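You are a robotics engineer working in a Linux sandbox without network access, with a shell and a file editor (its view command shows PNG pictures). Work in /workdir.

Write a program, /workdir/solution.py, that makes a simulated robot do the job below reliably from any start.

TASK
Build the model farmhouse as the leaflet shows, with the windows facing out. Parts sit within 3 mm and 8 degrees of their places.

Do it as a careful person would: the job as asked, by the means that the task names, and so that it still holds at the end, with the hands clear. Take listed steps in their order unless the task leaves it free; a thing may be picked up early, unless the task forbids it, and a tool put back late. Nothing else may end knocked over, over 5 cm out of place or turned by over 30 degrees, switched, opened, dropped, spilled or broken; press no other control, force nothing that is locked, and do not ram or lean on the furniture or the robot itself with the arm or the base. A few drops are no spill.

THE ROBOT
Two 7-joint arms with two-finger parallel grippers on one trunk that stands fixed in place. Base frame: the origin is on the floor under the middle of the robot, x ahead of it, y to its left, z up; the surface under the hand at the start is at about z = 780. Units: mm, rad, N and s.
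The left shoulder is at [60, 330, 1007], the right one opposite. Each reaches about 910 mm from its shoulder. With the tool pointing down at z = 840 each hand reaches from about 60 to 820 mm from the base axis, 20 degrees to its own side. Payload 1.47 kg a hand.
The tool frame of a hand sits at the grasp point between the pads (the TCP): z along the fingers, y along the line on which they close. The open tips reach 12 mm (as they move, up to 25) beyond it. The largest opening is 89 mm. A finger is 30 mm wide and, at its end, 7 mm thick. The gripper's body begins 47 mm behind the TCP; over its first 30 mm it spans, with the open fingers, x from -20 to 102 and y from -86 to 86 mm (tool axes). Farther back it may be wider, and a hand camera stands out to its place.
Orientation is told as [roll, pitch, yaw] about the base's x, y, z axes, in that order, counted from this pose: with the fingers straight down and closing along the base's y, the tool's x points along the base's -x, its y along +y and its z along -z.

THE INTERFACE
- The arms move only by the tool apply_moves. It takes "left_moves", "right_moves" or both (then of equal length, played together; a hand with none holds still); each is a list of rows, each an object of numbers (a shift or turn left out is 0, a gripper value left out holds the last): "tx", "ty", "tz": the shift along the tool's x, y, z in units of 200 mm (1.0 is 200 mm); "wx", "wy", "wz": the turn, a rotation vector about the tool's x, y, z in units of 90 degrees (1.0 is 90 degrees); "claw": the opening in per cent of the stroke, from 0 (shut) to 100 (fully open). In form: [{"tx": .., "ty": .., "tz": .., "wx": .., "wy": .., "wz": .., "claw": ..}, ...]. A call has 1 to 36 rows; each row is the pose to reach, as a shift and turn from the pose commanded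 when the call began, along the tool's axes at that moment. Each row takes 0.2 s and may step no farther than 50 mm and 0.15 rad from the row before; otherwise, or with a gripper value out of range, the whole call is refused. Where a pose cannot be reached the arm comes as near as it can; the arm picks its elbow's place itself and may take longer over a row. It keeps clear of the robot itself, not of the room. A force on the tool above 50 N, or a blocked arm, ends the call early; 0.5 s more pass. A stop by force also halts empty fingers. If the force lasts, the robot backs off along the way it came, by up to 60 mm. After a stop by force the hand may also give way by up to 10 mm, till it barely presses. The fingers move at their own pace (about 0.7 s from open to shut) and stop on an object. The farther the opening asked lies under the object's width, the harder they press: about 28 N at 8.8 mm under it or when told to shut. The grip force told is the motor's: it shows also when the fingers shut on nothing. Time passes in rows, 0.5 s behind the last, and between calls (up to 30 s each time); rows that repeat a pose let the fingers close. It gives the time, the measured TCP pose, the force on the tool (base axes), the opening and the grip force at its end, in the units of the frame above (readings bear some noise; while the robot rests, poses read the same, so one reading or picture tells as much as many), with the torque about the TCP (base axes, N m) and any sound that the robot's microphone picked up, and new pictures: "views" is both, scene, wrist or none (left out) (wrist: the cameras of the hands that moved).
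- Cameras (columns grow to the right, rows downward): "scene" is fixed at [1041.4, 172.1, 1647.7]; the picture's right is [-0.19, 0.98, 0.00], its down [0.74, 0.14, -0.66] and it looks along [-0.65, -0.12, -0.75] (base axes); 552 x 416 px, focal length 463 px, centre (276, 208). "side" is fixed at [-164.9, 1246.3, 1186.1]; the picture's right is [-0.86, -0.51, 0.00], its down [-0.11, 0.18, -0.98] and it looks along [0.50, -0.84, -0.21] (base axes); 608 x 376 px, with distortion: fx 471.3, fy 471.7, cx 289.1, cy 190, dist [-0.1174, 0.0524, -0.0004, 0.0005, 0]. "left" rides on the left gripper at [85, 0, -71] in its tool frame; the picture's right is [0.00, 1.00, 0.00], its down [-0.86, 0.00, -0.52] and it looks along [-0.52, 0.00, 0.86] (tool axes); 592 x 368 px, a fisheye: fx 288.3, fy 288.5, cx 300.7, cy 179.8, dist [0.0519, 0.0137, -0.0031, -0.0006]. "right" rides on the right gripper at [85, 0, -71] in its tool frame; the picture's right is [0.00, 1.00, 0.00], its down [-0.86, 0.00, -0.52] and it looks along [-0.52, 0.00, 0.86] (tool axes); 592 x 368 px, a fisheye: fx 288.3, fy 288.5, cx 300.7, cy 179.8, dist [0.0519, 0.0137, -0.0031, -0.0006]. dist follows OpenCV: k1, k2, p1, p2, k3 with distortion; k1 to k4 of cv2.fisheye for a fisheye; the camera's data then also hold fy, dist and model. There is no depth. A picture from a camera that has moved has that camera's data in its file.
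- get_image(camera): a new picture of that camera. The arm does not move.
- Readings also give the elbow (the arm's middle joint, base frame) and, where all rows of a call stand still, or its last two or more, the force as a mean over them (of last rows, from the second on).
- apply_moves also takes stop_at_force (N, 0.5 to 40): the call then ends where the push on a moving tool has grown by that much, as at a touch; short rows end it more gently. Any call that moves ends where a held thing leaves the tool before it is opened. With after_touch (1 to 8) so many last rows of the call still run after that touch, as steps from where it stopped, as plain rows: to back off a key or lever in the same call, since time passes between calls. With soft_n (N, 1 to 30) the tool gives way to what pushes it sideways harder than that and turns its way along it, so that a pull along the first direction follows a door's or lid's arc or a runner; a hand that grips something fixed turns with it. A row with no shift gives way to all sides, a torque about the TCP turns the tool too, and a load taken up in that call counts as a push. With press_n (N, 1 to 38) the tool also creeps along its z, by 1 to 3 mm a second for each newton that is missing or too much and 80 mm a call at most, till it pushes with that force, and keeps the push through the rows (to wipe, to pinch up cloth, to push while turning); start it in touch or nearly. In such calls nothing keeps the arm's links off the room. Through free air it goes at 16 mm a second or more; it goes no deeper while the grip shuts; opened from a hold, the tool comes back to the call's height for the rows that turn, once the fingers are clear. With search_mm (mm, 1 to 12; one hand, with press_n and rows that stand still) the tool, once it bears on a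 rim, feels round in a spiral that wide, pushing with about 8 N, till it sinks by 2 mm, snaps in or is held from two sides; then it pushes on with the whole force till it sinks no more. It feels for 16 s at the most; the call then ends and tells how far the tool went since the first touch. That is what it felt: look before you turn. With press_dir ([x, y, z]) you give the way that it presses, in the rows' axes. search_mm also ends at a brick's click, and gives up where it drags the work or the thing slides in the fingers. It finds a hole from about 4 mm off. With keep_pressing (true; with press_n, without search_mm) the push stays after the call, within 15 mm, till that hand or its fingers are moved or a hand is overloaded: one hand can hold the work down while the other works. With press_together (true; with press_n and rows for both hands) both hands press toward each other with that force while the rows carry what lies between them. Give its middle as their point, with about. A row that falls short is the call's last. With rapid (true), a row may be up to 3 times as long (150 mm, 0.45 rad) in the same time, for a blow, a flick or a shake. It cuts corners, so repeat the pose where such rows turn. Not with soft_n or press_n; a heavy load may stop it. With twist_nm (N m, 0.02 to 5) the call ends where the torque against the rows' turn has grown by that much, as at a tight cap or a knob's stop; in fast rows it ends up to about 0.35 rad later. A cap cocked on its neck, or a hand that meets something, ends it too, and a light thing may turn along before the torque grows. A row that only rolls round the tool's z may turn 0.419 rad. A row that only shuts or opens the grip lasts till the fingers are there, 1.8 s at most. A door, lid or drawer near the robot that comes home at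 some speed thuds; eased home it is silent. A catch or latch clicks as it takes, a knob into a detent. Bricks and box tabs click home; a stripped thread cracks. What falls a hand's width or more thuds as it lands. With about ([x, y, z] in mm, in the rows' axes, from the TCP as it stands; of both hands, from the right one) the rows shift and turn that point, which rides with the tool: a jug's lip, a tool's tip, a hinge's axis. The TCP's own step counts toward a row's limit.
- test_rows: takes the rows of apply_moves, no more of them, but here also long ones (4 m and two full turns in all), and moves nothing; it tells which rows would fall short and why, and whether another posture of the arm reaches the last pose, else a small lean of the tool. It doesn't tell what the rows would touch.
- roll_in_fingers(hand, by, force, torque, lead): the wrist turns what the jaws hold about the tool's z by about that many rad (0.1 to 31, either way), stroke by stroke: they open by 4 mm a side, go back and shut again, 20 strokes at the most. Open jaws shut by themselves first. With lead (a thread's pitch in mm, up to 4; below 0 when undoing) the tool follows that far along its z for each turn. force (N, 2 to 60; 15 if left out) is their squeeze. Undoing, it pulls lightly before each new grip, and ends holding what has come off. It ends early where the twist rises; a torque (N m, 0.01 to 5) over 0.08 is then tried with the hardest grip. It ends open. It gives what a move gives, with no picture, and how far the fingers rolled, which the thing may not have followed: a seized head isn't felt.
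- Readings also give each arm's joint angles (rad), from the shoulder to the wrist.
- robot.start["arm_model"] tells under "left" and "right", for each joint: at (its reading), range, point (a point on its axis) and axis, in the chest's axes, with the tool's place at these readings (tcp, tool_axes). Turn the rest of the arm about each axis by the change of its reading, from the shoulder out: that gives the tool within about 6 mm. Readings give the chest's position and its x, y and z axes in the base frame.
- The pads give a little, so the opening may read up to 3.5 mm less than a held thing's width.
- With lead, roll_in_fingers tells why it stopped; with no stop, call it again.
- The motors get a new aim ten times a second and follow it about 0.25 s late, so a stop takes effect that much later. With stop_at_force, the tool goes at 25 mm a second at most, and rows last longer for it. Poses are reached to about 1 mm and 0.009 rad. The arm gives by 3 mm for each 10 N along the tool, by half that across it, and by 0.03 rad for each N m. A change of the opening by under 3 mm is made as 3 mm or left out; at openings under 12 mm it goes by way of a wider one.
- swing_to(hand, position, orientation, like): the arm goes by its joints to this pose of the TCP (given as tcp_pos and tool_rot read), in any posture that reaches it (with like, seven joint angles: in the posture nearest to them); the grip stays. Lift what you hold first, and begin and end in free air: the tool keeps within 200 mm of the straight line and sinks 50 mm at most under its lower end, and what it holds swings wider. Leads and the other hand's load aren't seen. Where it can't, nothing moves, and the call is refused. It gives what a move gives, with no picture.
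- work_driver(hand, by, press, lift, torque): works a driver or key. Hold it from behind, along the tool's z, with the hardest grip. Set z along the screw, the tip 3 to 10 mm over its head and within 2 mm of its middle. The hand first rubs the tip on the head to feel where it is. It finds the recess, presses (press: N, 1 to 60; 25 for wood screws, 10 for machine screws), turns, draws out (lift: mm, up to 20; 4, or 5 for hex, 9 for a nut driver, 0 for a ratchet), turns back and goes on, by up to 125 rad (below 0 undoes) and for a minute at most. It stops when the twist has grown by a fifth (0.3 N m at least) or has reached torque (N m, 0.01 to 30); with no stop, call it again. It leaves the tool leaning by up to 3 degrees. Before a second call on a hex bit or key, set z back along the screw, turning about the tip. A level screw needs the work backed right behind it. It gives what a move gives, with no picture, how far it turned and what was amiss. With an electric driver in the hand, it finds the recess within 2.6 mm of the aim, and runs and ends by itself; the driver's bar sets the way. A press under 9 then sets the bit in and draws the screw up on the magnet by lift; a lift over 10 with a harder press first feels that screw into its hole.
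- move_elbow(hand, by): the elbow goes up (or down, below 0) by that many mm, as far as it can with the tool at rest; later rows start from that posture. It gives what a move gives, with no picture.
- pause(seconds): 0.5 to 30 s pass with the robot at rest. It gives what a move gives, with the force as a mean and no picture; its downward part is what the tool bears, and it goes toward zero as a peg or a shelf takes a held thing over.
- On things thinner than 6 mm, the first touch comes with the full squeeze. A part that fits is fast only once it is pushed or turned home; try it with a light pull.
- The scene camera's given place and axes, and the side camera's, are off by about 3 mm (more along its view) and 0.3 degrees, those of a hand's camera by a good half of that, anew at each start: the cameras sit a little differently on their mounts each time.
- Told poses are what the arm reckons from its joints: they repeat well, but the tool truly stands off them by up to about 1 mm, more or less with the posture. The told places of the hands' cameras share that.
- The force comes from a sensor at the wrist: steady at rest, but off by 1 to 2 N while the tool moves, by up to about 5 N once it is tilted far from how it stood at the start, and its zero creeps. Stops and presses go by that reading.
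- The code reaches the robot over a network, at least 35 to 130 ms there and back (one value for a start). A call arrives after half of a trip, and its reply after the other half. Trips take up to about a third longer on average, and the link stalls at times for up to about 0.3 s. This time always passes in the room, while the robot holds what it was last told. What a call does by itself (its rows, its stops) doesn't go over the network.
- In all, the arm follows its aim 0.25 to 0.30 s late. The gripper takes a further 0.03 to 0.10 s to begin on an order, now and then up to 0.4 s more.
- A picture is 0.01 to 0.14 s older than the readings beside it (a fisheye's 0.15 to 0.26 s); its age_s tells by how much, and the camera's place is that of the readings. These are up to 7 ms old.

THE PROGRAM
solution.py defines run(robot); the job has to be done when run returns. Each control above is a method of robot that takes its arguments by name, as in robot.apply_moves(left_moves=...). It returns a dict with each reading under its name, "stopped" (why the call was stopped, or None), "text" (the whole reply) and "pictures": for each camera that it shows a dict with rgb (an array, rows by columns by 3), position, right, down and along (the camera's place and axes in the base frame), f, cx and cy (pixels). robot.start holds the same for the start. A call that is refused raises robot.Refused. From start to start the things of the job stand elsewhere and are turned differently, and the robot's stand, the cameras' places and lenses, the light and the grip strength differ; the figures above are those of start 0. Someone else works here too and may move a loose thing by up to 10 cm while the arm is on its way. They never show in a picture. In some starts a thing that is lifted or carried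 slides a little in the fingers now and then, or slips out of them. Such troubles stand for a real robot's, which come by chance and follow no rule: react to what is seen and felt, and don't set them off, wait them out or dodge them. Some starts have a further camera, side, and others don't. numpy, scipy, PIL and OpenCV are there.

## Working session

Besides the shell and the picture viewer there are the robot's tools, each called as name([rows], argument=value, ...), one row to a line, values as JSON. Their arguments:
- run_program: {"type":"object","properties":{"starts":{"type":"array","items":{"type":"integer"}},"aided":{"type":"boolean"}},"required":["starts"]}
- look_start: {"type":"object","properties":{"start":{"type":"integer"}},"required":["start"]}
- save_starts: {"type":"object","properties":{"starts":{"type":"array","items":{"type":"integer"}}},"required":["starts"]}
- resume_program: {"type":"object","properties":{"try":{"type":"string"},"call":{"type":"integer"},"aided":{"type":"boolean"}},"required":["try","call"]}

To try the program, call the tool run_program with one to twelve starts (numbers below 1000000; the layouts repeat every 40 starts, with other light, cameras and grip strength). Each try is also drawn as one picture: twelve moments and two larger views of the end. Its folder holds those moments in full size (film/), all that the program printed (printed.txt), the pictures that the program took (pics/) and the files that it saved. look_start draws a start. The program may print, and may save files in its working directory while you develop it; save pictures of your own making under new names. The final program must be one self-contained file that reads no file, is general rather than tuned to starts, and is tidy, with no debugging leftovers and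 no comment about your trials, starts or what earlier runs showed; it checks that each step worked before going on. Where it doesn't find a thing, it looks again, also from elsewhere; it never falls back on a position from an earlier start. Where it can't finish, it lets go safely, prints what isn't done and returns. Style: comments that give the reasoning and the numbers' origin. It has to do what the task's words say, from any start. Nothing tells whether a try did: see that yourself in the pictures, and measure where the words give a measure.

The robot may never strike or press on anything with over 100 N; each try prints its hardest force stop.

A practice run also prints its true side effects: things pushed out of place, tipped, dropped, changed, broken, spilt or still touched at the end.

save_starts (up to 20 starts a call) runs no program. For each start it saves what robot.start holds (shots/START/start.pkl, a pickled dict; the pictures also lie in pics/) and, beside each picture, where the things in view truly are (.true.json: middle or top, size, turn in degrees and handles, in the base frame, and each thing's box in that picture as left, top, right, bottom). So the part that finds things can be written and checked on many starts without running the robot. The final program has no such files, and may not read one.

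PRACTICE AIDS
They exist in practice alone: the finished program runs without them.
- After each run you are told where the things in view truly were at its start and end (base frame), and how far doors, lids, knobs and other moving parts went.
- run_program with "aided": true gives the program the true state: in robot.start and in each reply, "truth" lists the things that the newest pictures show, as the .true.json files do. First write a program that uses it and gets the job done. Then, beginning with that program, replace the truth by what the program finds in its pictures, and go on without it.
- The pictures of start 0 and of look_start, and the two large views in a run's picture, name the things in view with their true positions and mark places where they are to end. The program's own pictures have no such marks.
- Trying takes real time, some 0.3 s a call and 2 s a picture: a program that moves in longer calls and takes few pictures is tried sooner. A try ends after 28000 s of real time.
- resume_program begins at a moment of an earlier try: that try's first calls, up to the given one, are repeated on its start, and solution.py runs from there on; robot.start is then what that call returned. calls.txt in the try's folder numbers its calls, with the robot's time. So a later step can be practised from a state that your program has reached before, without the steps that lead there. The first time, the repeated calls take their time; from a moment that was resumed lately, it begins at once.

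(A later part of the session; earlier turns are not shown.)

```bash
cd /workdir && cat src/i_job.py
```

```text
# ----------------------------------------------------------------------------------------------
# The job.
# ----------------------------------------------------------------------------------------------
class Builder:
    def __init__(self, robot):
        self.arms = [Arm(robot, name) for name in ('left', 'right')]
        self.arms[0].other, self.arms[1].other = self.arms[::-1]
        self.scene = None
        # What is built so far counts as one part with the base. Of the parts that locate others, the places are kept.
        self.house, self.places = Part(BASE, None), {BASE: UPRIGHT}
        self.wanted = [kind for kind, _, _ in STEPS]

    # Looking ------------------------------------------------------------------------------------
    def begin(self):
        """Finds the board, from the start poses or else from others as high up, and then the parts."""
        for x, yaw in ((None, 0), (350, 90), (450, 180)):
            for arm in self.arms if x else ():
                arm.follow(line(arm.pose, shift(x, 300 * arm.side, 1150) @ turn(Z, yaw * arm.side) @ DOWN), look=True)
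            board = find_board([arm.view for arm in self.arms])
            if board is not None:
                self.scene = Scene(board)
                for arm in self.arms:
                    arm.cast = mat_tone(arm.view, board)
                return
        raise Failure('the board with the kit is not to be seen')

    def view_from(self, eye, targets):
        """A picture by the nearer hand if it can, higher up if something is in the way; as a list of one or none."""
        for arm in sorted(self.arms, key=lambda arm: -arm.side * eye[1]):
            self.scene.make_ready(arm)
            for higher in (0, 60, 120):
                view = self.scene.look(arm, eye + higher * Z, targets)
                if view:
                    return [view]
        return []

    def missing(self):
        """The kinds that are still needed and not in the scene, largest first. Windows are told apart later."""
        lacking = (collections.Counter(map(plain, [self.house.kind, *self.wanted]))
                   - collections.Counter(plain(part.kind) for part in self.scene.parts))
        return sorted(lacking.elements(), key=lambda kind: -kind.shape.radius)

    def find(self, views, low, high, fallen=False):
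        """Looks in the pictures for all that is missing between two corners."""
        scene = self.scene
        layers = Layers(views, low, high, [(part.kind.shape, part.pose) for part in scene.parts if part is self.house])
        for on_rim, kind in itertools.product((False, True), dict.fromkeys(self.missing())):
            lost, count = [part for part in scene.lost if plain(part.kind) is kind], self.missing().count(kind)
            for T in detect(scene, layers, kind, count, [part.pose for part in lost], fallen and bool(lost), on_rim) if count else ():
                part = next((part for part in lost if max(kind.misfit(T, part.pose)) < 4), None)
                if part:
                    part.pose, part.trusted = kind.twin_near(T, part.pose), True
                    scene.regain(part)
                else:
                    scene.parts.append(Part(kind, T))
        self.house = next((part for part in scene.parts if part.kind is self.house.kind), self.house)
        scene.lost = [part for part in scene.lost if plain(part.kind) in self.missing()]
        for part in scene.parts:
            self.read_sides(part, views)

    def review(self, parts, views):
        """Whatever the pictures no longer show in its place has been moved, as by a part that fell on it."""
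        for part in parts:
            score, T = refine(part.kind, part.pose, views, self.scene.solids(part))
            if score < SEEN:
                self.scene.lose(part)
            elif score > SURE and part is not self.house:
                part.pose = part.kind.settled(T)

    def survey(self, zigzag):
        """Looks over the whole board and the table round it, in a zigzag 235 mm up."""
        scene, board = self.scene, self.scene.board
        field = apply(board, grid(np.linspace(-140, 190, 8), np.linspace(-540, 540, 25), 0).reshape(-1, 3))
        eyes = [apply(board, [(-80, 90)[(k + zigzag) % 2], y, 235]) for k, y in enumerate(np.linspace(-490, 490, 12))]
        views = [view for eye in sorted(eyes, key=lambda eye: (eye[1] > 0, abs(eye[1])))
                 for view in self.view_from(eye, field[np.linalg.norm(field - eye, axis=1) < 340])]
        scene.board = fit_board(board, views, scene.solids())
        self.review(list(scene.parts), views)
        self.find(views, board[:3, 3] - [170, 580, 0], board[:3, 3] + [250, 580, 0])

    def search(self):
        """Looks for what is missing: first round where things were lost, then everywhere."""
        for part in list(self.scene.lost):
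            if part in self.scene.lost:
                centre = np.array([*part.middle[:2], MAT_Z])
                targets = centre + grid(*[np.linspace(-110, 110, 7)] * 2, 0).reshape(-1, 3)
                ways = sorted(([-95, 0, 215], [-30, 95, 215], [-30, -95, 215], [75, 60, 215], [75, -60, 215]), key=lambda way: way[1])
                # Over the house the camera has to stand higher, to see what may lie on it.
                beside_house = np.linalg.norm((self.house.middle - centre)[:2]) < 200 and part is not self.house
                eye = centre + beside_house * max(self.house.kind.shape.high[2] - 70, 0) * Z
                views = [view for way in ways for view in self.view_from(eye + way, targets)]
                # A fallen roof can hide most of the house, so that is not reviewed.
                self.review([other for other in self.scene.parts
                             if other is not self.house and np.linalg.norm((other.middle - centre)[:2]) < 110], views)
                self.find(views, centre - 150, centre + 150, fallen=part is not self.house)
        for zigzag in (0, 1):
            if self.missing():
                self.survey(zigzag)
        # The others are low, or these pictures would have shown them.
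        self.scene.lost = [part for part in self.scene.lost if part is self.house]

    def locate(self, kind):
        """Searches till the house and a part of this kind are known, and looks for whatever is lost."""
        def unknown():
            known = [plain(part.kind) for part in self.scene.parts]
            return [needed.name for needed in (self.house.kind, kind) if plain(needed) not in known]

        for _ in range(3):
            if self.scene.lost or unknown():
                self.search()
        if unknown():
            raise Failure(f'no {unknown()[0]} is to be seen')

    def read_sides(self, part, views):
        """Notes which sides of a long beam the pictures show plain, or that it is a window beam."""
        found = [has_windows(part.pose @ side, views, near(part.middle, self.scene.solids(part))) for side in part.unseen]
        if any(found):
            part.kind, part.pose, part.unseen = WINDOW, part.pose @ part.unseen[found.index(True)], []
        else:
            part.unseen = [side for side, windows in zip(part.unseen, found) if windows is None]

    def candidates(self, kind):
        """The loose parts that are surely of this kind; if need be, after a look at more sides of the long beams."""
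        def sure():
            windows_known = sum(part.kind is WINDOW for part in self.scene.parts) >= self.wanted.count(WINDOW)
            return [part for part in self.scene.parts if part.kind is kind and (windows_known or not part.unseen)]

        for part in [part for part in self.scene.parts if part.unseen and plain(kind) is LONG]:
            for side, (out, up) in itertools.product(part.unseen, ((110, 170), (75, 150))):
                normal = -(part.pose @ side)[:3, 1]
                if not sure() and any(side is other for other in part.unseen) and normal[2] > -0.3:
                    self.read_sides(part, self.view_from(part.middle + out * normal * [1, 1, 0] + up * Z, part.middle[None]))
        return sure()

    def track(self, parent, view):
        """Brings the house up to date with a picture, and gives the pose of the part in it that locates the next."""
        loose = self.scene.solids(self.house)
        score, T = refine(self.house.kind, self.house.pose, [view], loose, STANDING)
        if score > SEEN / 2:
            self.house.pose = T
        T = self.house.pose @ self.places[parent]
        if parent is not BASE:
            # That part has 1 mm of play itself, and may have been nudged.
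            T = fit([(parent.shape, UPRIGHT)], T, [view], near(T[:3, 3], loose), np.array([1, 1, 0.2, 0.3, 0.3, 0.6]), (3, 2, 2))
        return T

    # Planning -----------------------------------------------------------------------------------
    def goals(self, kind, parent, place):
        return self.house.pose @ self.places[parent] @ place @ kind.twins

    def best_plan(self, parts, goals, bound=np.inf, askew=(0,)):
        best = None
        for part, arm, angle in itertools.product(parts, self.arms, askew):
            # Changing hands takes a few seconds.
            change = 0.5 * (arm.pose[2, 3] > arm.other.pose[2, 3])
            plan = plan_carry(self.scene, arm, part, goals, bound - change, angle)
            if plan:
                best, bound = plan._replace(cost=plan.cost + change), plan.cost + change
        return best

    def spots(self, part, rest, count):
        """Free places on the mat, between the house and where both arms reach well."""
        places = free_spots(self.scene, part, rest, (self.house.middle + [400, 0, 0]) / 2)
        return [T for poses in itertools.islice(places, count) for T in poses]

    def spot_poses(self, part, rest, count):
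        return np.reshape([T for spot in self.spots(part, rest, count) for T in landings(part, spot)], (-1, 4, 4))

    def plan_stage(self, part, goals, bound, askew=(0,), rest=UPRIGHT):
        """A plan that lays the part on the mat, from where it goes to the goals for less than bound."""
        best, start = None, part.pose
        for spot in self.spots(part, rest, 12):
            part.pose = spot
            onward = self.best_plan([part], goals, bound)
            part.pose = start
            plan = onward and self.best_plan([part], landings(part, spot), 3 * (bound - onward.cost), askew)
            if plan:
                best, bound = plan, onward.cost + plan.cost / 3
                if bound < 2:
                    break
        return best

    # Carrying -----------------------------------------------------------------------------------
    def take(self, plan):
        self.scene.make_ready(plan.arm)
        grasp(self.scene, plan)
        move(plan.arm, stand_off(plan.arm, plan.arm.pose))

    def shift_part(self, plan):
        """Carries out a plan that ends on the mat, if there is one."""
        if plan:
            self.take(plan)
            set_down(self.scene, plan.arm, plan.goal)
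        return bool(plan)

    def lay_aside(self, part):
        """Carries the part to a free place, upright if it can. False if that cannot be done."""
        return any(self.shift_part(self.best_plan([part], self.spot_poses(part, rest, 4), askew=ASKEW)) for rest in part.kind.rests)

    def hand_over(self, part):
        """Stands the part upright on the mat by passing it from hand to hand. False if that cannot be done."""
        scene, goals, plan = self.scene, self.spot_poses(part, UPRIGHT, 4), None
        for arm in self.arms:
            plan = plan_offer(scene, arm, arm.other, part, goals, plan.cost if plan else 40) or plan
        if not plan:
            return False
        giver, taker = plan.arm, plan.arm.other
        self.take(plan)
        go(scene, giver, plan.goal @ plan.tool)
        see_load(giver)
        with offered(scene, part, giver.pose, giver.grip, giver.gap):
            onward = plan_carry(scene, taker, part, goals)
            if not onward:
                raise Trouble(f'the {taker.name} hand cannot take the {part.kind.name} as it is held out')
            grasp(scene, onward, IN_AIR)
        release(giver, giver.width + 8)
        scene.park(giver)
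        set_down(scene, taker, onward.goal)
        return True

    def put_down(self, arm):
        """Lays the load on the mat any way that its grip allows, upright if it can, and gives the part."""
        part = arm.load
        self.scene.make_ready(arm)
        for rest in (*part.kind.rests, DOWN @ arm.grip):
            goals = self.spot_poses(part, rest, 12)
            costs = awkwardness(self.scene, arm, goals @ inv(arm.grip), np.full(len(goals), arm.width)) + np.linspace(0, 2, len(goals))
            # If it has just failed to go down where it is, something may lie there.
            costs += 5 * (np.linalg.norm((goals[:, :3, 3] - part.middle)[:, :2], axis=1) < 60)
            for goal in goals[np.argsort(costs)[:np.isfinite(costs).sum()]]:
                if release_gap(self.scene, arm, goal):
                    set_down(self.scene, arm, goal)
                    return part
        raise Trouble(f'there is no place to lay the {part.kind.name} down')

    def ease(self, part, goals):
        """Does one thing that helps with a part that cannot be carried to the goals as it lies. False if nothing does."""
        upright = part.kind.is_upright(part.pose)
        if self.shift_part(self.plan_stage(part, goals, 30)) or not upright and self.hand_over(part):
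            return True
        if self.shift_part(self.plan_stage(part, goals, 30, ASKEW[1:])):
            return True
        # A part that lies on its head, points the wrong way or is hard to reach is first laid on its side:
        # so that one hand can stand it up from there or, failing that, just nearer.
        sides = [rest for rest in part.kind.rests[1:] if rest[2, 2] > -0.5 and not upright]
        if any(self.shift_part(self.plan_stage(part, self.spot_poses(part, UPRIGHT, 6), 30, ASKEW, rest)) for rest in sides):
            return True
        for poses in (self.spot_poses(part, rest, 4) for rest in sides):
            changed = [apart(T, part.pose)[0] > 120 or not part.kind.same_way_up(T, part.pose) for T in poses]
            if self.shift_part(self.best_plan([part], poses[changed], askew=ASKEW)):
                return True
        plan = plan_drag(self.scene, self.arms, part)
        if plan:
            self.scene.make_ready(plan[0])
            drag(self.scene, part, *plan)
            return True
        own = surface(part.kind.shape, part.pose)
        gaps = {other: clearances(other.kind.shape, other.pose, own, 45).min() for other in self.scene.parts
                if other not in (part, self.house)}
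        return any(self.lay_aside(other) for other in sorted(gaps, key=gaps.get) if gaps[other] < 45)

    def clear_house(self):
        """Takes away a part that has fallen on or against the house. False if there is none that can be taken."""
        house = self.house
        return any(self.lay_aside(part) or self.hand_over(part) for part in list(self.scene.parts) if part is not house
                   and clearances(house.kind.shape, house.pose, surface(part.kind.shape, part.pose)).min() < 2)

    def side_views(self, arm, part):
        """Pictures across the part's length and from about 45 degrees, where an end that stands too high shows."""
        size = part.kind.shape.high - part.kind.shape.low
        across = part.pose[:3, np.argmin(size[:2])] if size[:2].max() > 40 else unit(arm.pose[:3, 0] * [1, 1, 0])
        ways = sorted((across, -across), key=lambda way: way @ (self.house.middle - part.middle + 150 * X))
        for (out, up), way in itertools.product(((125, 125), (95, 150), (60, 190)), ways):
            view = self.scene.look(arm, part.middle + out * way + up * Z, surface(part.kind.shape, part.pose)[::20])
            if view:
                yield view

    def fit_in(self, plan, parent, place):
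        """Carries the load to the house, sets it in, and checks that it sits there."""
        arm, part = plan.arm, plan.part
        as_held = place @ part.kind.twins[np.argmin([apart(plan.goal, T)[1] for T in self.goals(part.kind, parent, place)])]
        confirm(self.scene, self.house, go(self.scene, arm, stand_off(arm, plan.goal @ inv(arm.grip))), STANDING)
        insert(self.scene, arm, self.house, lambda view: self.track(parent, view) @ as_held)
        # The touch has told that it is seated, so one poor picture does not count against it.
        for view in itertools.islice(self.side_views(arm, part), 3):
            located = self.track(parent, view)
            if is_seated(self.scene, part, located @ as_held, view):
                break
        else:
            self.scene.lose(part)
            raise Trouble(f'the {part.kind.name} does not sit in its place')
        self.places[part.kind] = inv(self.house.pose) @ located @ place
        pieces = self.house.kind.shape.pieces + posed(self.places[part.kind], part.kind.shape.pieces)
        self.house.kind = Kind('house', pieces, spins(1), spacing=3.0, sought=BASE.shape)
        self.scene.parts.remove(part)
        self.wanted.remove(part.kind)
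        self.scene.tried.clear()

    def advance(self, kind, parent, place):
        """One move toward having a part of this kind in this place. True when it is there."""
        for arm in self.arms:
            if arm.load:
                # It has given trouble, perhaps because it is not the way up that it was thought to be.
                self.scene.lose(self.put_down(arm))
        self.locate(kind)
        if self.clear_house():
            return False
        parts, goals = self.candidates(kind), self.goals(kind, parent, place)
        direct = self.best_plan(parts, goals)
        # A grasp that costs over 4 is a poor one to fit a part with, so rather take it anew from a better place.
        if direct and (direct.cost < 4 or not any(self.shift_part(self.plan_stage(part, goals, direct.cost - 1)) for part in parts)):
            self.take(direct)
            self.fit_in(direct, parent, place)
            return True
        # A long beam that lies on its side may be lying on windows.
        doubtful = [part for part in self.scene.parts if part.unseen and plain(kind) is LONG and part not in parts]
        if not direct and not any(self.ease(part, goals) for part in parts + doubtful):
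            # What was taken for the part may be something else, so look again.
            for part in parts + doubtful or [part for part in self.scene.parts if plain(part.kind) is plain(kind)]:
                self.scene.lose(part)
            raise Trouble(f'no way was found to bring a {kind.name} to its place')
        return False

    def back_off(self):
        """After trouble: notes what has left the fingers, and lifts the hands clear."""
        for arm in self.arms:
            if arm.load and arm.holds():
                self.scene.regain(arm.load)
            elif arm.load:
                self.scene.lose(arm.load)
                arm.load = None
                arm.set_gap(arm.width + 8)
        for arm, _ in itertools.product(self.arms, range(4)):
            if self.scene.room(arm, arm.pose, arm.gap, self.scene.obstacles(arm.load)) < 20:
                arm.follow(line(arm.pose, stand_off(arm, arm.pose), 8))

    def build(self):
        self.begin()
        for kind, parent, place in STEPS:
            for _ in range(16):
                try:
                    if self.advance(kind, parent, place):
                        break
                except Trouble as trouble:
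                    print(trouble)
                    self.back_off()
            else:
                raise Failure(f'the {kind.name} could not be set in')

    def finish(self):
        """Leaves both hands empty and clear of everything."""
        for arm in self.arms if self.scene else ():
            try:
                if arm.load:
                    self.put_down(arm)
                self.scene.park(arm)
            except Trouble as trouble:
                print(trouble)
                self.back_off()


def plain(kind):
    return LONG if kind is WINDOW else kind


def run(robot):
    cv2.setNumThreads(1)
    builder = Builder(robot)
    try:
        builder.build()
    except Failure as failure:
        print(f'Not done: {failure}. Still to be set in: {", ".join(kind.name for kind in builder.wanted)}.')
    finally:
        builder.finish()
```

```bash
cd /workdir && cat src/a_geometry.py src/b_models.py
```

```text
"""Builds the model farmhouse as its leaflet shows.

The hand cameras survey the board, and shape models of the parts are fitted to the edges in their
pictures. For each step of the leaflet a grasp is chosen that suits both where a part lies and where
it goes; a part that is out of reach or the wrong way up is first laid elsewhere or handed over.
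Over the house one picture measures both the load and its place, and the last millimetres go by feel.
A step counts as done once the touch and a further picture agree that the part is seated. Whatever
slips or is moved is searched for again.
"""
import collections
import contextlib
import functools
import itertools

import cv2
import numpy as np
from scipy import ndimage
from scipy.spatial import ConvexHull
from scipy.spatial.transform import Rotation

# ----------------------------------------------------------------------------------------------
# Geometry. A pose is a 4 x 4 matrix; lengths are mm, angles are degrees unless said otherwise.
# ----------------------------------------------------------------------------------------------
X, Y, Z = np.eye(3)


def turn(axis, degrees):
    T = np.eye(4)
    T[:3, :3] = cv2.Rodrigues(np.radians(degrees) * np.asarray(axis, float))[0]
    return T


def shift(x=0.0, y=0.0, z=0.0):
    T = np.eye(4)
    T[:3, 3] = x, y, z
    return T


def inv(T):
    out = np.eye(4)
    out[:3, :3] = T[:3, :3].T
    out[:3, 3] = -T[:3, 3] @ T[:3, :3]
    return out


def apply(T, points):
    return np.asarray(points) @ T[:3, :3].T + T[:3, 3]


def unit(v):
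    v = np.asarray(v, float)
    return v / np.maximum(np.linalg.norm(v, axis=-1, keepdims=True), 1e-9)


def dot(a, b):
    return np.einsum('...i,...i->...', a, b)


def angle_of(cosine):
    return np.degrees(np.arccos(np.clip(cosine, -1, 1)))


def rotvec(R):
    return Rotation.from_matrix(R[:3, :3]).as_rotvec()


def nudge(T, step):
    """T shifted by step[:3] and turned about its own origin by step[3:] (rad), in outer axes."""
    out = T.copy()
    out[:3, :3] = cv2.Rodrigues(np.asarray(step[3:], float))[0] @ T[:3, :3]
    out[:3, 3] += step[:3]
    return out


def difference(A, B):
    """The step that nudges B onto A."""
    return np.concatenate([A[:3, 3] - B[:3, 3], rotvec(A[:3, :3] @ B[:3, :3].T)])


def apart(A, B):
    step = difference(A, B)
    return np.linalg.norm(step[:3]), np.degrees(np.linalg.norm(step[3:]))


def about(point, R):
    """The turn R, made about a point."""
    return shift(*point) @ R @ shift(*-np.asarray(point))


def grid(*axes):
    """All points of the grid over these axes; the last index runs over the coordinates."""
    return np.stack(np.meshgrid(*axes, indexing='ij'), -1).astype(float)


def heading(v):
    return np.degrees(np.arctan2(v[..., 1], v[..., 0]))


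def box(x, y, z, paint):
    """A single number stands for a range that is even about zero."""
    ranges = [(-r, r) if np.isscalar(r) else r for r in (x, y, z)]
    return np.array(list(itertools.product(*ranges)), float), paint


def prism(outline_xz, y, paint):
    ends = (-y, y) if np.isscalar(y) else y
    return np.array([(x, e, z) for x, z in outline_xz for e in ends], float), paint


def lathe(profile_rz, paint, x=0.0, y=0.0, sides=20):
    angles = np.arange(sides) * 2 * np.pi / sides
    return np.array([(x + r * np.cos(a), y + r * np.sin(a), z)
                     for r, z in profile_rz for a in angles]), paint


def posed(T, pieces):
    return [(apply(T, corners), paint) for corners, paint in pieces]


class Solid:
    """A union of convex pieces, each given as (corners, paint), for ray and distance queries."""

    def __init__(self, pieces):
        self.pieces = pieces
        self.hulls = [ConvexHull(corners) for corners, _ in pieces]
        planes = [h.equations[np.unique(h.equations.round(4) + 0.0, axis=0, return_index=True)[1]]
                  for h in self.hulls]
        self.starts = np.cumsum([0] + [len(p) for p in planes[:-1]])
        self.planes = np.vstack(planes).astype(np.float32)
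        self.corners = np.vstack([corners for corners, _ in pieces])
        self.low, self.high = self.corners.min(0), self.corners.max(0)
        self.middle = (self.low + self.high) / 2
        self.radius = np.linalg.norm(self.corners - self.middle, axis=1).max()

    def gaps(self, points):
        """Distance of each point from each piece (below 0 inside; too small off a corner)."""
        heights = self.planes[:, :3] @ points.T.astype(np.float32) + self.planes[:, 3:]
        return np.maximum.reduceat(heights, self.starts).T

    def hides(self, eye, points):
        """Which of the points have a piece between them and the eye."""
        hidden = np.zeros(len(points), bool)
        rays = points - eye
        nearest = np.clip(rays @ (self.middle - eye) / dot(rays, rays), 0, 1)
        close = np.linalg.norm(eye + nearest[:, None] * rays - self.middle, axis=1) < self.radius
        if close.any():
            slope = self.planes[:, :3] @ rays[close].T.astype(np.float32)
            slope[np.abs(slope) < 1e-6] = 1e-6
            crossing = -(self.planes[:, :3] @ eye.astype(np.float32) + self.planes[:, 3])[:, None] / slope
            enter = np.maximum.reduceat(np.where(slope < 0, crossing, 0), self.starts)
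            leave = np.minimum.reduceat(np.where(slope > 0, crossing, 1), self.starts)
            hidden[close] = (np.maximum(enter, 0) < np.minimum(leave, 1)).any(0)
        return hidden


class Shape(Solid):
    """A solid with sample points on its edges (to fit it to pictures) and on its faces."""

    def __init__(self, pieces, spacing=2.5):
        super().__init__(pieces)
        self.paints = np.array([paint for _, paint in pieces])
        self._sample_edges(spacing)
        self._sample_faces(spacing)

    def _cover(self, points, owner):
        """The other piece that each point lies in, or -1."""
        gaps = self.gaps(points)
        gaps[np.arange(len(points)), owner] = 1
        return np.where(gaps.min(1) < 0, gaps.argmin(1), -1)

    def _sample_edges(self, spacing):
        rows, first = [], 0
        for k, hull in enumerate(self.hulls):
            for i, j in {(min(i, j), max(i, j)) for i, near in enumerate(hull.neighbors) for j in near}:
                normals = hull.equations[[i, j], :3]
                if normals[0] @ normals[1] > 0.9999:
                    continue
                a, b = np.intersect1d(hull.simplices[i], hull.simplices[j])
                along = hull.points[b] - hull.points[a]
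                inward, widths = [], []
                for plane, other in ((hull.equations[i], normals[1]), (hull.equations[j], normals[0])):
                    way = unit(np.cross(plane[:3], along))
                    inward.append(-way if way @ other > 0 else way)
                    face = hull.points[np.abs(hull.points @ plane[:3] + plane[3]) < 1e-3]
                    widths.append(((face - hull.points[a]) @ inward[-1]).max())
                count = max(1, round(np.linalg.norm(along) / spacing))
                rows += [(first + a, first + b, (n + 0.5) / count, k, normals, inward, widths) for n in range(count)]
            first += len(hull.points)
        a, b, share, owner, normals, inward, widths = map(np.array, zip(*rows))
        points = self.corners[a] + share[:, None] * (self.corners[b] - self.corners[a])
        # An edge shows where both its faces lie bare, or where one runs into another paint.
        cover = np.stack([self._cover(points + 0.1 * normals[:, f] + 0.15 * inward[:, f], owner) for f in (0, 1)], 1)
        bare = cover < 0
        seam = (bare.sum(1) == 1) & (self.paints[cover.max(1)] != self.paints[owner])
        keep = bare.all(1) | seam
        self.edge, self.edge_way = points[keep], unit(self.corners[b] - self.corners[a])[keep]
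        self.edge_normals, self.edge_widths, self.edge_bare = normals[keep], widths[keep], bare[keep]
        self.edge_out = unit(((normals + inward * seam[:, None, None]) * bare[..., None]).sum(1))[keep]
        self.edge_sharp = dot(normals[:, 0], normals[:, 1])[keep] < np.cos(np.radians(33))

    def _sample_faces(self, spacing):
        random = np.random.default_rng(0)
        points, normals, owner = [], [], []
        for k, hull in enumerate(self.hulls):
            corners = hull.points[hull.simplices]
            area = np.linalg.norm(np.cross(corners[:, 1] - corners[:, 0], corners[:, 2] - corners[:, 0]), axis=1) / 2
            count = int(area.sum() / (1.2 * spacing) ** 2) + 4
            face = np.searchsorted(np.cumsum(area), (np.arange(count) + 0.5) / count * area.sum())
            points.append(np.einsum('ij,ijk->ik', random.dirichlet((1, 1, 1), count), corners[face]))
            normals.append(hull.equations[face, :3])
            owner.append(np.full(count, k))
        points, normals, owner = map(np.concatenate, (points, normals, owner))
        keep = self._cover(points + 0.1 * normals, owner) < 0
        self.face, self.face_normal, self.face_paint = points[keep], normals[keep], self.paints[owner[keep]]


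# ----------------------------------------------------------------------------------------------
# The kit. Sizes were measured in close pictures. They are those of the edges as they show, which
# the bevels put up to 0.7 mm inside the true size.
# ----------------------------------------------------------------------------------------------
BOTH = (-1, 1)
TABLE_Z, MAT_Z = 780.0, 789.0
# A paint's tone on a level face, as logarithms against the mat's: brightness, red over green, green over blue.
PAINTS = {'pine': (0.47, 0.39, 0.15), 'larch': (0.02, 0.57, 0.2), 'dark': (-0.25, 0.42, 0.0), 'lawn': (0.12, 0.08, 0.29),
          'white': (0.72, 0.23, -0.1), 'stone': (0.1, 0.22, -0.1), 'slate': (0.1, 0.28, -0.1), 'water': (0.4, -0.18, -0.4),
          'red': (0.0, 1.1, -0.08)}
UPRIGHT, ON_SIDE, ON_END = np.eye(4), turn(X, 90), turn(Y, 90)


def beam(length, paint):
    """14 wide and 18 high, with a notch 16 wide in top and bottom, 10 from either end."""
    inner, outer, end = length / 2 - 26.1, length / 2 - 10.15, length / 2 - 0.5
    return [box(inner, 6.75, 8.3, paint),
            *(box((s * inner, s * outer), 6.75, 4.0, paint) for s in BOTH),
            *(box((s * outer, s * end), 6.75, 8.3, paint) for s in BOTH)]


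def spins(count):
    return [turn(Z, 360 * k / count) for k in range(count)]


def pinch(spin, width, across, heights):
    """A way to hold a part. In axes turned by spin the pads close along y, width apart, on the
    patch that spans the ranges across (x) and heights (z)."""
    x, z = (np.linspace(*r, 1 + int(r[1] - r[0])) for r in (across, heights))
    return spin, width, grid(x, 0, z).reshape(-1, 3)


class Kind:
    """twins are the turns that leave the part the same; rests are the ways it can lie. sought is
    the shape by which it is searched for, if that is not its own."""

    def __init__(self, name, pieces, twins, rests=(UPRIGHT,), pinches=(), spacing=2.0, sought=None):
        self.name, self.twins, self.rests, self.pinches = name, np.array(twins), rests, pinches
        self.shape = Shape(pieces, spacing)
        self.sought = sought or self.shape
        self.ups = np.concatenate([(rest @ self.twins)[:, 2, :3] for rest in rests])

    def rest_angle(self, T):
        """How far the part at T leans from the nearest way that it can lie."""
        return angle_of((self.ups @ T[2, :3]).max())

    def same_way_up(self, T, other):
        return ((T @ self.twins)[:, 2, :3] @ other[2, :3]).max() > 0.7

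    def is_upright(self, T):
        return self.same_way_up(T, UPRIGHT)

    def twin_near(self, T, other):
        """The same placing of the part as T, written so that it is turned least from other."""
        return max(T @ self.twins, key=lambda same: np.sum(same[:3, :3] * other[:3, :3]))

    def misfit(self, T, other):
        """How far apart two placings are: the mm between their middles, and the degrees."""
        middle = shift(*self.shape.middle)
        distance, angle = apart(self.twin_near(T, other) @ middle, other @ middle)
        is_round = len(self.twins) > 4
        return distance, angle_of(T[:3, 2] @ other[:3, 2]) if is_round else angle

    def levelled(self, T, pivot):
        """T turned about the pivot into the nearest way that the part can lie."""
        up = T[:3, :3] @ self.ups[(self.ups @ T[2, :3]).argmax()]
        return about(pivot, turn(unit(np.cross(up, Z)), self.rest_angle(T))) @ T

    def settled(self, T):
        """T made level, if it is within the pictures' error (2 mm) of a way that the part can lie."""
        level = self.levelled(T, apply(T, self.shape.middle))
        return level if np.abs(apply(level, self.shape.corners) - apply(T, self.shape.corners)).max() < 2 else T


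FLIPS = [UPRIGHT, turn(Y, 180), turn(Z, 180), turn(X, 180)]
SHORT = Kind('short beam', beam(108, 'pine'), FLIPS, [UPRIGHT, ON_SIDE],
             [pinch(UPRIGHT, 14, (-53.5, 53.5), (-8, 8)), pinch(ON_SIDE, 18, (-28, 28), (-6.5, 6.5))])
LONG = Kind('long beam', beam(128, 'larch'), FLIPS, [UPRIGHT, ON_SIDE],
            [pinch(UPRIGHT, 14, (-63.5, 63.5), (-8, 8)), pinch(ON_SIDE, 18, (-38, 38), (-6.5, 6.5))])
# The windows stand 1.3 mm proud, so a pad has to lie on one of them fully or the beam sits askew.
WINDOW = Kind('window beam', [*beam(128, 'larch'), *(box((s * 14.2, s * 24), (-7.3, -6.75), 6, 'window') for s in BOTH)],
              FLIPS[:2], [UPRIGHT, ON_SIDE, inv(ON_SIDE)],
              [*(pinch(shift(s * 19, -0.65), 15.3, (-5, 5), (-8, 8)) for s in BOTH), LONG.pinches[1]])
GABLE = Kind('gable', [prism([(-63.7, 4.7), (-63.7, 11.4), (0, 39.8), (63.7, 11.4), (63.7, 4.7)], 6.9, 'larch'),
                       box(37.9, 6.9, (0, 4.7), 'larch'), *(box((s * 53.9, s * 63.7), 6.9, (0, 4.7), 'larch') for s in BOTH)],
             spins(2), [UPRIGHT, ON_SIDE],
             [pinch(UPRIGHT, 14, (-62, 62), (1, 37)), pinch(shift(z=20) @ ON_SIDE, 40, (-1, 1), (-6.5, 6.5))])
TROUGH = Kind('trough', [box(8.5, 22.3, (0, 17.7), 'stone'), box(5.9, 18.9, (17.7, 18), 'water')],
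              spins(2), [UPRIGHT, ON_END, turn(X, 180)],
              [pinch(turn(Z, 90), 18, (-22, 22), (1, 17)), pinch(UPRIGHT, 46, (-8, 8), (1, 17))], 1.5)
# The rail is toward -y; the two holes go over the pins of the ledge.
BALCONY = Kind('balcony', [box(35.5, 10.7, (0, 3.7), 'dark'), box(35.5, (-10.7, -7.1), (3.7, 21.5), 'dark'),
                           *(box((s * 32, s * 35.5), (-7.1, 10.7), (3.7, 21.5), 'dark') for s in BOTH),
                           *(lathe([(3.2, 3.7), (3.2, 4)], 'hole', s * 20, 1, 12) for s in BOTH)],
               spins(1), [UPRIGHT, ON_SIDE, inv(ON_SIDE), turn(X, 180)], [pinch(turn(Z, 90), 72, (-10, 10), (1, 21))], 1.5)
CHIMNEY = Kind('chimney', [box(8.9, 8.9, (0, 29), 'white'), box(9.7, 9.7, (29, 32.4), 'red')],
               spins(4), [UPRIGHT, ON_SIDE, turn(X, 180)], [pinch(spin, 19.4, (-9, 9), (14, 32)) for spin in spins(4)[:2]], 1.5)
TURRET = Kind('turret', [lathe([(10, 0), (10, 11.5)], 'larch'), lathe([(9, 11.5), (9, 28.6)], 'larch'),
                         lathe([(10, 28.6), (10, 32.6)], 'larch'), lathe([(2.6, 32.6), (2.6, 41.3)], 'pine', sides=12)],
              spins(12), [UPRIGHT, ON_SIDE], [pinch(spin, 20, (0, 0), (1, 32)) for spin in spins(12)[:6]], 1.5)
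SPIRE = Kind('spire', [lathe([(12.4, 0), (12.4, 9.1), (5.1, 20.8)], 'red'), lathe([(5.1, 20.8), (1, 34.7)], 'red')],
             spins(12), [UPRIGHT, turn(X, 113)], [pinch(spin, 24.8, (0, 0), (1, 9)) for spin in spins(12)[:6]], 1.5)
# The ridge runs along y, with the turret's pin toward -y. The block below drops between the gables.
ROOF = Kind('roof', [*(prism([(0, 30.6), (0, 35.8), (s * 77.9, 1.7), (s * 75.5, -2.9)], 65.8, 'slate') for s in BOTH),
                     box(7.7, 65.6, (32, 47.2), 'dark'), lathe([(2.6, 47.2), (2.6, 57.2)], 'pine', 0, -40, 12),
                     prism([(29, 21), (47, 13), (47, 27.5), (29, 27.5)], (25, 43), 'white'),
                     box((34.2, 41.8), (30.2, 37.8), (27.5, 37.4), 'pine'), box(10, 28, (16, 27), 'pine')],
            spins(1), [UPRIGHT], [pinch(turn(Z, 90), 16, (-30, 30), (36, 47))], 3.0)
# The origin is at the foot of the walls' middle. The balcony's ledge is toward -y, the trough's pit toward +x.
BASE = Kind('base', [*(box(x, (-87.9, 59.5), (0, 11.5), 'lawn') for x in ((-97.7, 69.8), (90.2, 97.7))),
                     *(box((69.8, 90.2), y, (0, z), 'lawn') for y, z in (((-87.9, -76.2), 11.5), ((-76.2, -27.8), 7), ((-27.8, 59.5), 11.5))),
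                     box(52.6, 42.8, (11.5, 47.3), 'white'),
                     *(piece for s in BOTH for piece in posed(shift(s * 46, 0, 47.7) @ turn(Z, 90), beam(108, 'pine'))),
                     box(33.8, (-69.8, -42.8), (42.9, 47.5), 'dark'),
                     *(lathe([(2, 47.5), (2, 55.5)], 'pine', s * 20, -57, 12) for s in BOTH)], spins(1), spacing=3.0)
# Two parts have the same outline whichever way up they lie. What tells is where the flowers and the water
# are: these patches, each with the red over green (see PAINTS) of the part's body and its own.
MARKS = {BALCONY: (Shape([box(31, (-11.3, -11.29), (17.5, 20), 'red')], 1.0), 0.4, 0.75),
         TROUGH: (Shape([box(4, 17, (18.2, 18.21), 'water')], 1.0), 0.22, -0.18)}
LOGS, COURSE = (SHORT, LONG, WINDOW, GABLE), 9


def pair(kind, offset, z):
    """Two parts opposite each other, each with its -y side facing out."""
    return [(kind, BASE, turn(Z, yaw) @ shift(0, -offset, z)) for yaw in ((90, 270) if kind is SHORT else (0, 180))]


# The leaflet's steps in their order: each part, the part that locates it, and its place in that
# part's axes. Each course of beams is 9 mm higher than the last.
STEPS = [(TROUGH, BASE, shift(80, -52, 7)), (BALCONY, BASE, shift(0, -58, 47.8)),
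         *pair(LONG, 36, 56.8), *pair(SHORT, 46, 65.8), *pair(WINDOW, 36, 74.8), *pair(SHORT, 46, 83.8),
         *pair(LONG, 36, 92.8), *pair(SHORT, 46, 101.8), *pair(GABLE, 36, 102), (ROOF, BASE, shift(z=111.4)),
         (TURRET, ROOF, shift(0, -40, 47.4)), (CHIMNEY, ROOF, shift(38, 34, 27.7)), (SPIRE, TURRET, shift(z=32.8))]

# The board that the kit lies on (origin amid its top) and the leaflet's sheet (origin amid its foot).
BOARD = Shape([box(134.5, 459.5, (TABLE_Z - MAT_Z, 0), 'pine')], 8.0)
MAT = Shape([box(128.5, 453.5, (-0.3, 0), 'mat')], 8.0)
LEAFLET = Shape([box((0, 2), 214, (0, 299), 'white')], 8.0)
LEAFLET_PLACE = shift(154, -36, TABLE_Z + 2 - MAT_Z) @ turn(Y, 23)


# ----------------------------------------------------------------------------------------------
# The hand, in tool axes, measured in pictures that one hand took of the other.
# ----------------------------------------------------------------------------------------------
FULL_GAP = 88.7
CAMERA = shift(85, 0, -71) @ turn(Y, -31.15) @ turn(Z, 90)
DOWN = turn(Y, 180)


def tip_of(gap):
    """How far the tips reach beyond the TCP: the fingers swing on links of 55 mm."""
    return np.sqrt(55 ** 2 - (gap / 2 - 8.9) ** 2) - 30.04


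def fingers(gap):
    """Each has a pad, a plate behind it and a rib behind that, all with rounded corners."""
    tip, pieces = tip_of(gap), []
    for half, back, front, radius, layer in ((14.7, 39.3, 1.1, 2.8, (0.15, 1.7)), (16.2, 40.8, 0.15, 4, (1.7, 6.9)),
                                             (7.9, 45, 9.6, 3.2, (6.9, 14))):
        side = [(half, radius - back), (half - radius, -back), (half, -front - radius),
                (half - 0.29 * radius, -front - 0.29 * radius), (half - radius, -front)]
        outline = [(s * x, tip + z) for s in BOTH for x, z in side]
        pieces += [prism(outline, s * (gap / 2 + np.array(layer)), 'finger') for s in BOTH]
    return pieces


def linkage(gap):
    h, t = gap / 2, tip_of(gap)
    outline = [(h, t - 40), (h + 5, t - 34), (h + 17, t - 34), (h + 50, t - 66), (h + 44, t - 86), (12, -70), (12, -60)]
    return [(np.array([(x, s * y, z) for x in (-15, 15) for y, z in outline]), 'link') for s in BOTH]


BODY = [box((-24, 33), 53, (-100, -44), 'body'), box(38, 56, (-185, -100), 'body'), box((-58, -35), 25, (-120, -80), 'body'),
        prism([(38, -128), (38, -105), (76, -65), (100, -65), (110, -85), (100, -100)], 14, 'body'),
        lathe([(50, -300), (50, -185)], 'body', sides=10)]


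@functools.cache
def hand(gap):
    """The hand at a whole number of mm of opening."""
    return Solid(fingers(gap) + linkage(gap) + BODY)


@functools.cache
def hand_as_part(gap):
    """For the other hand to keep clear of; 3 mm wider, since either arm may truly stand 1 mm off."""
    return Kind('hand', [(corners + 3 * np.sign(corners) * X, paint) for corners, paint in hand(gap).pieces], spins(1), spacing=4.0)


@functools.cache
def hand_in_view(gap):
    """The part of it that its own camera sees."""
    return Solid(fingers(gap) + linkage(gap) + BODY[:1])
```

```bash
cd /workdir && cat src/c_view.py src/d_arm.py
```

```text
# ----------------------------------------------------------------------------------------------
# Pictures, and fitting a shape's edges to them.
# ----------------------------------------------------------------------------------------------
class View:
    """One picture of a hand camera that stood at pose. blockers are the (solid, pose) pairs of
    the hand and its load, which may stand in the picture. cast is the camera's colour cast."""

    def __init__(self, picture, pose, blockers=(), cast=(0, 0, 0)):
        self.pose, self.blockers, self.cast = pose, list(blockers), np.float32(cast)
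        self.focal = np.array([picture['f'], picture['fy']])
        self.centre = np.array([picture['cx'], picture['cy']])
        self.dist = np.array(picture['dist'])
        self.rgb = np.asarray(picture['rgb'])
        self.size = np.array(self.rgb.shape[1::-1])
        self.smooth = cv2.GaussianBlur(self.rgb.astype(np.float32), (0, 0), 0.7)
        self.slopes = [cv2.Scharr(self.smooth, cv2.CV_32F, 1 - k, k, scale=1 / 32) for k in (0, 1)]

    @property
    def eye(self):
        return self.pose[:3, 3]

    def tones(self):
        """The picture in the terms of PAINTS, with the mat's usual tone taken off."""
        mix = np.float32([[1 / 3, 1, 0], [1 / 3, -1, 1], [1 / 3, 0, -1]])
        return np.log(self.smooth + 8) @ mix - np.float32([4.65, -0.22, 0.2]) - self.cast

    def project(self, points):
        """OpenCV's fisheye model."""
        q = (points - self.eye) @ self.pose[:3, :3]
        off_axis = np.maximum(np.hypot(q[..., 0], q[..., 1]), 1e-9)
        angle = np.minimum(np.arctan2(off_axis, q[..., 2]), 1.5)
        a2, k = angle * angle, self.dist
        scale = angle * (1 + a2 * (k[0] + a2 * (k[1] + a2 * (k[2] + a2 * k[3])))) / off_axis
        return q[..., :2] * scale[..., None] * self.focal + self.centre

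    def sees(self, points, others=(), border=4):
        pixels = self.project(points)
        seen = ((pixels > border) & (pixels < self.size - 1 - border)).all(-1)
        for solid, T in [*self.blockers, *others]:
            if seen.any():
                back = inv(T)
                seen[seen] = ~solid.hides(apply(back, self.eye), apply(back, points[seen]))
        return seen


def sample(image, pixels):
    flat = pixels.reshape(len(pixels), -1, 2).astype(np.float32)
    values = cv2.remap(image, flat, None, cv2.INTER_LINEAR, borderMode=cv2.BORDER_REPLICATE)
    return values.reshape(pixels.shape[:-1] + image.shape[2:])


def visible_edges(shape, T, view, others):
    """The edge samples that should show in the picture, and which of them lie on the outline."""
    to_eye = apply(inv(T), view.eye) - shape.edge
    distance = np.linalg.norm(to_eye, axis=1, keepdims=True)
    facing = np.einsum('ifk,ik->if', shape.edge_normals, to_eye / distance)
    front = (facing > 0) & shape.edge_bare
    outline = front.sum(1) == 1
    # The two edges of a face that looks under 2.5 px wide blur into one: keep the outer one only.
    sliver = (front & (facing * shape.edge_widths * view.focal[0] / distance < 2.5)).any(1)
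    index = np.flatnonzero(outline | (front.all(1) & shape.edge_sharp & ~sliver))
    lifted = apply(T, shape.edge[index] + 0.4 * shape.edge_out[index])
    index = index[view.sees(lifted, [(shape, T), *others])]
    return index, outline[index], (sliver & shape.edge_sharp)[index]


def match_edges(shape, T, view, visible, reach):
    """Looks across each visible edge sample, up to reach px, for the picture's edge. Gives the
    points, how many px they move across the edge per mm, the px to go, a weight of 0 to 1, and
    the weight that a perfect edge would have there."""
    index, outline, sliver = visible
    points = apply(T, shape.edge[index])
    pixels = view.project(points)
    per_mm = (view.project(points[:, None] + 0.1 * np.eye(3)) - pixels[:, None]) / 0.1
    along = np.einsum('ik,ikj->ij', shape.edge_way[index] @ T[:3, :3].T, per_mm)
    end_on = np.linalg.norm(along, axis=1) < 0.2 * np.linalg.norm(per_mm, axis=(1, 2))
    along = unit(along)
    across = along[:, ::-1] * [1, -1]
    steps = np.arange(-np.ceil(reach) - 1, np.ceil(reach) + 1.1, 0.5)
    probes = (pixels[:, None, None] + steps[:, None, None] * across[:, None, None]
              + np.array([-1.0, 1.0])[:, None] * along[:, None, None])
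    dx, dy = (sample(slope, probes).mean(2) for slope in view.slopes)
    slope_across = np.linalg.norm(dx * across[:, None, :1] + dy * across[:, None, 1:], axis=2)
    slope_along = np.linalg.norm(dx * along[:, None, :1] + dy * along[:, None, 1:], axis=2)
    # Contrast counts against the local brightness, so that dark parts and dim rooms score alike.
    light = sample(view.smooth, probes[:, :, 0]).mean(2) + 30
    contrast = np.maximum(slope_across - 1.5 * slope_along - 1.0, 0) / light
    before, here, after = slope_across[:, :-2], slope_across[:, 1:-1], slope_across[:, 2:]
    strength = np.where((here >= before) & (here > after), contrast[:, 1:-1], 0)
    strength = strength / (strength + 0.04)
    best = (strength * np.exp(-(steps[1:-1] / reach) ** 2)).argmax(1)
    a, b, c, strength = (v[np.arange(len(best)), best] for v in (before, here, after, strength))
    offset = steps[1:-1][best] + 0.25 * (a - c) / np.minimum(a - 2 * b + c, -1e-6) * (strength > 0)
    wanted = np.where(outline, 1, 0.6) * np.where(sliver, 0.4, 1) * ~end_on
    return points, np.einsum('ikj,ij->ik', per_mm, across), offset, strength * wanted, wanted


def twist_rows(points, per_mm, origin):
    """How the edge offsets change with a nudge about origin."""
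    return np.hstack([per_mm, np.cross(points - origin, per_mm)])


def fit(body, T, views, others, spread, reaches=(8, 5, 3, 2, 2), frame=None):
    """Moves a rigid body, a list of (shape, pose in the body), from T till its edges lie on those
    in the pictures. spread is how far T may be off: three shifts and three turns, along the axes
    of frame (by default the base's axes, through the body's middle)."""
    frame = shift(*apply(T @ body[0][1], body[0][0].middle)) if frame is None else frame
    stiffness = 1 / np.concatenate([spread[:3], np.radians(spread[3:])]) ** 2
    axes, held, moved = np.kron(np.eye(2), frame[:3, :3]), inv(frame) @ T, np.zeros(6)
    for count, reach in enumerate(reaches):
        placed = [(shape, T @ local) for shape, local in body]
        if count % 3 == 0:
            visible = [[visible_edges(*item, view, [*others, *placed[:k], *placed[k + 1:]]) for view in views]
                       for k, item in enumerate(placed)]
        normal, pull = np.diag(stiffness), -stiffness * moved
        for item, by_view in zip(placed, visible):
            for view, edges in zip(views, by_view):
                if len(edges[0]):
                    points, per_mm, offset, weight, _ = match_edges(*item, view, edges, reach)
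                    weight = weight / (1 + (offset / (0.35 * reach)) ** 2)
                    rows = twist_rows(points, per_mm, frame[:3, 3] + axes[:3, :3] @ moved[:3]) @ axes
                    normal += rows.T @ (rows * weight[:, None])
                    pull += rows.T @ (weight * offset)
        moved += np.linalg.solve(normal, pull)
        T = nudge(frame, axes @ moved) @ held
    return T


def calibrate(picture, gap):
    """The camera's true place on its mount, from where its picture shows the fingers' outline."""
    view, both, links = View(picture, CAMERA), Shape(fingers(gap), 1.5), Solid(linkage(gap))
    # The mount is off by about 1 mm across the view, 1.7 mm along it, and 0.1 degrees.
    stiffness, moved = 1 / np.array([1, 1, 1.7, 0.002, 0.002, 0.002]) ** 2, np.zeros(6)
    for reach in (7, 5, 4, 3, 2, 2, 1.5, 1.5):
        view.pose = CAMERA @ nudge(UPRIGHT, moved)
        index, outline, _ = visible_edges(both, UPRIGHT, view, [(links, UPRIGHT)])
        behind = both.edge[index] + 0.6 * both.edge_out[index]
        behind += 60 * unit(behind - view.eye)
        keep = outline & ~both.hides(view.eye, behind) & ~links.hides(view.eye, behind)
        points, per_mm, offset, weight, _ = match_edges(both, UPRIGHT, view, (index[keep], True, False), reach)
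        weight = 4 * weight / (1 + (offset / (0.35 * reach)) ** 2)
        rows = -twist_rows(points, per_mm, view.eye) @ np.kron(np.eye(2), CAMERA[:3, :3])
        moved += np.linalg.solve(rows.T @ (rows * weight[:, None]) + np.diag(stiffness),
                                 rows.T @ (weight * offset) - stiffness * moved)
    return nudge(UPRIGHT, moved)


# ----------------------------------------------------------------------------------------------
# The arms.
# ----------------------------------------------------------------------------------------------
# The force reading is off by up to 2 N while the tool moves; twice that is surely a touch.
TOUCH = 4


class Failure(Exception):
    """The job cannot be finished."""


class Trouble(Failure):
    """Something did not go as it should, but may be tried again."""


def between(A, B, share, extra_turns=0):
    """The poses at these shares of the way: the tool's z swings over directly while the tool
    rolls about it, the short way round unless extra turns are asked for."""
    axis = np.cross(A[:3, 2], B[:3, 2])
    swing = np.degrees(np.arctan2(np.linalg.norm(axis), A[:3, 2] @ B[:3, 2]))
    roll = heading((inv(turn(unit(axis), swing) @ A) @ B)[:3, 0]) + 360 * extra_turns
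    poses = np.array([turn(unit(axis), s * swing) @ A @ turn(Z, s * roll) for s in share])
    poses[:, :3, 3] = A[:3, 3] + np.outer(share, B[:3, 3] - A[:3, 3])
    return poses, swing, roll


def line(A, B, step=45, extra_turns=0):
    """Poses from A to B, at most step mm and 8 degrees apart (a row may take 50 mm and 8.6)."""
    _, swing, roll = between(A, B, [1], extra_turns)
    count = int(max(apart(A, B)[0] / step, np.hypot(swing, roll) / 8)) + 1
    return between(A, B, np.arange(1, count + 1) / count, extra_turns)[0]


class Arm:
    # From robot.start['arm_model']: shoulder to elbow to wrist, and from there aside and along to the TCP.
    UPPER, FORE, ASIDE, ALONG = 297.7, 351.2, 76, 247

    def __init__(self, robot, name):
        self.robot, self.name, self.side = robot, name, 1 if name == 'left' else -1
        self.shoulder = np.array([60, 330 * self.side, 1007.0])
        self.other = self.load = self.grip = self.width = None
        self.cast, self.refused = np.zeros(3), []
        self.mount = calibrate(robot.start['pictures'][name], robot.start[f'{name}_finger_gap'])
        self.read(robot.start)

    def read(self, reply):
        self.pose = shift(*reply[f'{self.name}_tcp_pos'])
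        self.pose[:3, :3] = Rotation.from_euler('xyz', reply[f'{self.name}_tool_rot']).as_matrix() @ DOWN[:3, :3]
        self.gap = reply[f'{self.name}_finger_gap']
        self.swivel, self.roll = np.degrees(reply[f'{self.name}_joint angles'])[[0, 6]]
        if self.load:
            self.load.pose = self.pose @ self.grip
        picture = (reply.get('pictures') or {}).get(self.name)
        blockers = [(hand_in_view(round(self.gap)), self.pose)]
        self.view = picture and View(picture, self.pose @ CAMERA @ self.mount, blockers, self.cast)

    def posture(self, poses):
        """An estimate for each tool pose, with the elbow up and a little outward: the reach to
        spare, the wrist's bend, the last joint's angle, and the places of wrist and elbow."""
        x, z = poses[..., :3, 0], poses[..., :3, 2]
        flange = poses[..., :3, 3] - self.ALONG * z
        forearm, lean = flange - self.shoulder, np.array([0, 0.3 * self.side, 1])
        for _ in range(4):
            outward = unit(forearm - dot(forearm, z)[..., None] * z)
            wrist = flange - self.ASIDE * outward
            span, way = np.linalg.norm(wrist - self.shoulder, axis=-1, keepdims=True), unit(wrist - self.shoulder)
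            up = unit(lean - dot(lean, way)[..., None] * way)
            along = (span ** 2 + self.UPPER ** 2 - self.FORE ** 2) / (2 * span)
            elbow = self.shoulder + along * way + np.sqrt(np.maximum(self.UPPER ** 2 - along ** 2, 0)) * up
            # The elbow is cranked: the forearm's axis runs 12.7 degrees below the line to the wrist.
            forearm = unit(wrist - elbow)
            forearm += np.tan(np.radians(12.7)) * np.cross(np.cross(up, way), forearm)
        bend = angle_of(dot(unit(forearm), z))
        roll = -self.side * np.degrees(np.arctan2(dot(np.cross(outward, x), z), dot(outward, x)))
        return self.UPPER + self.FORE - span[..., 0], bend, roll, wrist, elbow

    def strain(self, poses):
        """0 for an easy pose, 1 or more for one that is out of reach or too near a limit: the arm
        stretched or folded, the wrist straight, or the last joint near its end at 175 degrees."""
        spare, bend, roll, _, _ = self.posture(poses)
        return np.max([1 - (spare - 6) / 50, (spare - 340) / 60, 1 - (bend - 12) / 25, (np.abs(roll) - 135) / 30,
                       np.zeros_like(spare)], axis=0)

    def rows(self, poses, gap=None):
        rows, last = [], np.zeros(3)
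        for T in inv(self.pose) @ np.asarray(poses):
            w = rotvec(T)
            last = min(w, w - 2 * np.pi * unit(w), key=lambda v: np.linalg.norm(v - last))
            rows.append(dict(zip(('tx', 'ty', 'tz', 'wx', 'wy', 'wz'), map(float, [*T[:3, 3] / 200, *last / (np.pi / 2)]))))
            if gap is not None:
                rows[-1]['claw'] = float(np.clip(100 * gap / FULL_GAP, 0, 100))
        return {f'{self.name}_moves': rows}

    def can_follow(self, poses):
        """The robot's own word on it: it also knows its joints' ranges, its trunk and the other arm."""
        picked = np.unique(np.linspace(0, len(poses) - 1, 36).round().astype(int))
        try:
            return 'every row is in reach' in self.robot.test_rows(**self.rows(np.asarray(poses)[picked]))['text']
        except self.robot.Refused:
            return False

    def follow(self, poses, gap=None, look=False, **options):
        """Goes through the poses, one row each. Tells why it stopped, or None."""
        # A picture is up to 0.26 s old and the arm 0.3 s late: three rows at rest let it settle.
        poses = [*poses, *list(poses[-1:]) * 3 * look]
        for first in range(0, len(poses), 36):
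            distance, angle = apart(self.pose, poses[first])
            if distance > 49.5 or angle > 8.55:
                return 'it fell short'
            views = 'wrist' if look and first + 36 >= len(poses) else 'none'
            try:
                reply = self.robot.apply_moves(**self.rows(poses[first:first + 36], gap), views=views, **options)
            except self.robot.Refused as refusal:
                return f'the move was refused: {refusal}'
            self.read(reply)
            if reply['stopped']:
                return reply['stopped']
        return None

    def swing(self, goal):
        """Goes by the joints to the goal, which is to be near the parking spot, with the elbow up and outward."""
        like = np.radians([0, -42, -54, 115, -32, 93, self.posture(goal)[2]])
        angles = Rotation.from_matrix((goal @ DOWN)[:3, :3]).as_euler('xyz')
        with contextlib.suppress(self.robot.Refused):
            self.read(self.robot.swing_to(hand=self.name, position=goal[:3, 3].tolist(), orientation=angles.tolist(), like=like.tolist()))

    def holds(self):
        """Empty fingers close to 6 mm under the load's width."""
        return self.gap > self.width - 3

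    def set_gap(self, gap):
        # A part that skids between the closing fingers counts as having left them, which ends the call.
        if self.follow([self.pose] * 2, gap):
            self.follow([self.pose] * 2, gap)

    def look(self):
        self.follow([self.pose], look=True)
        return self.view
```

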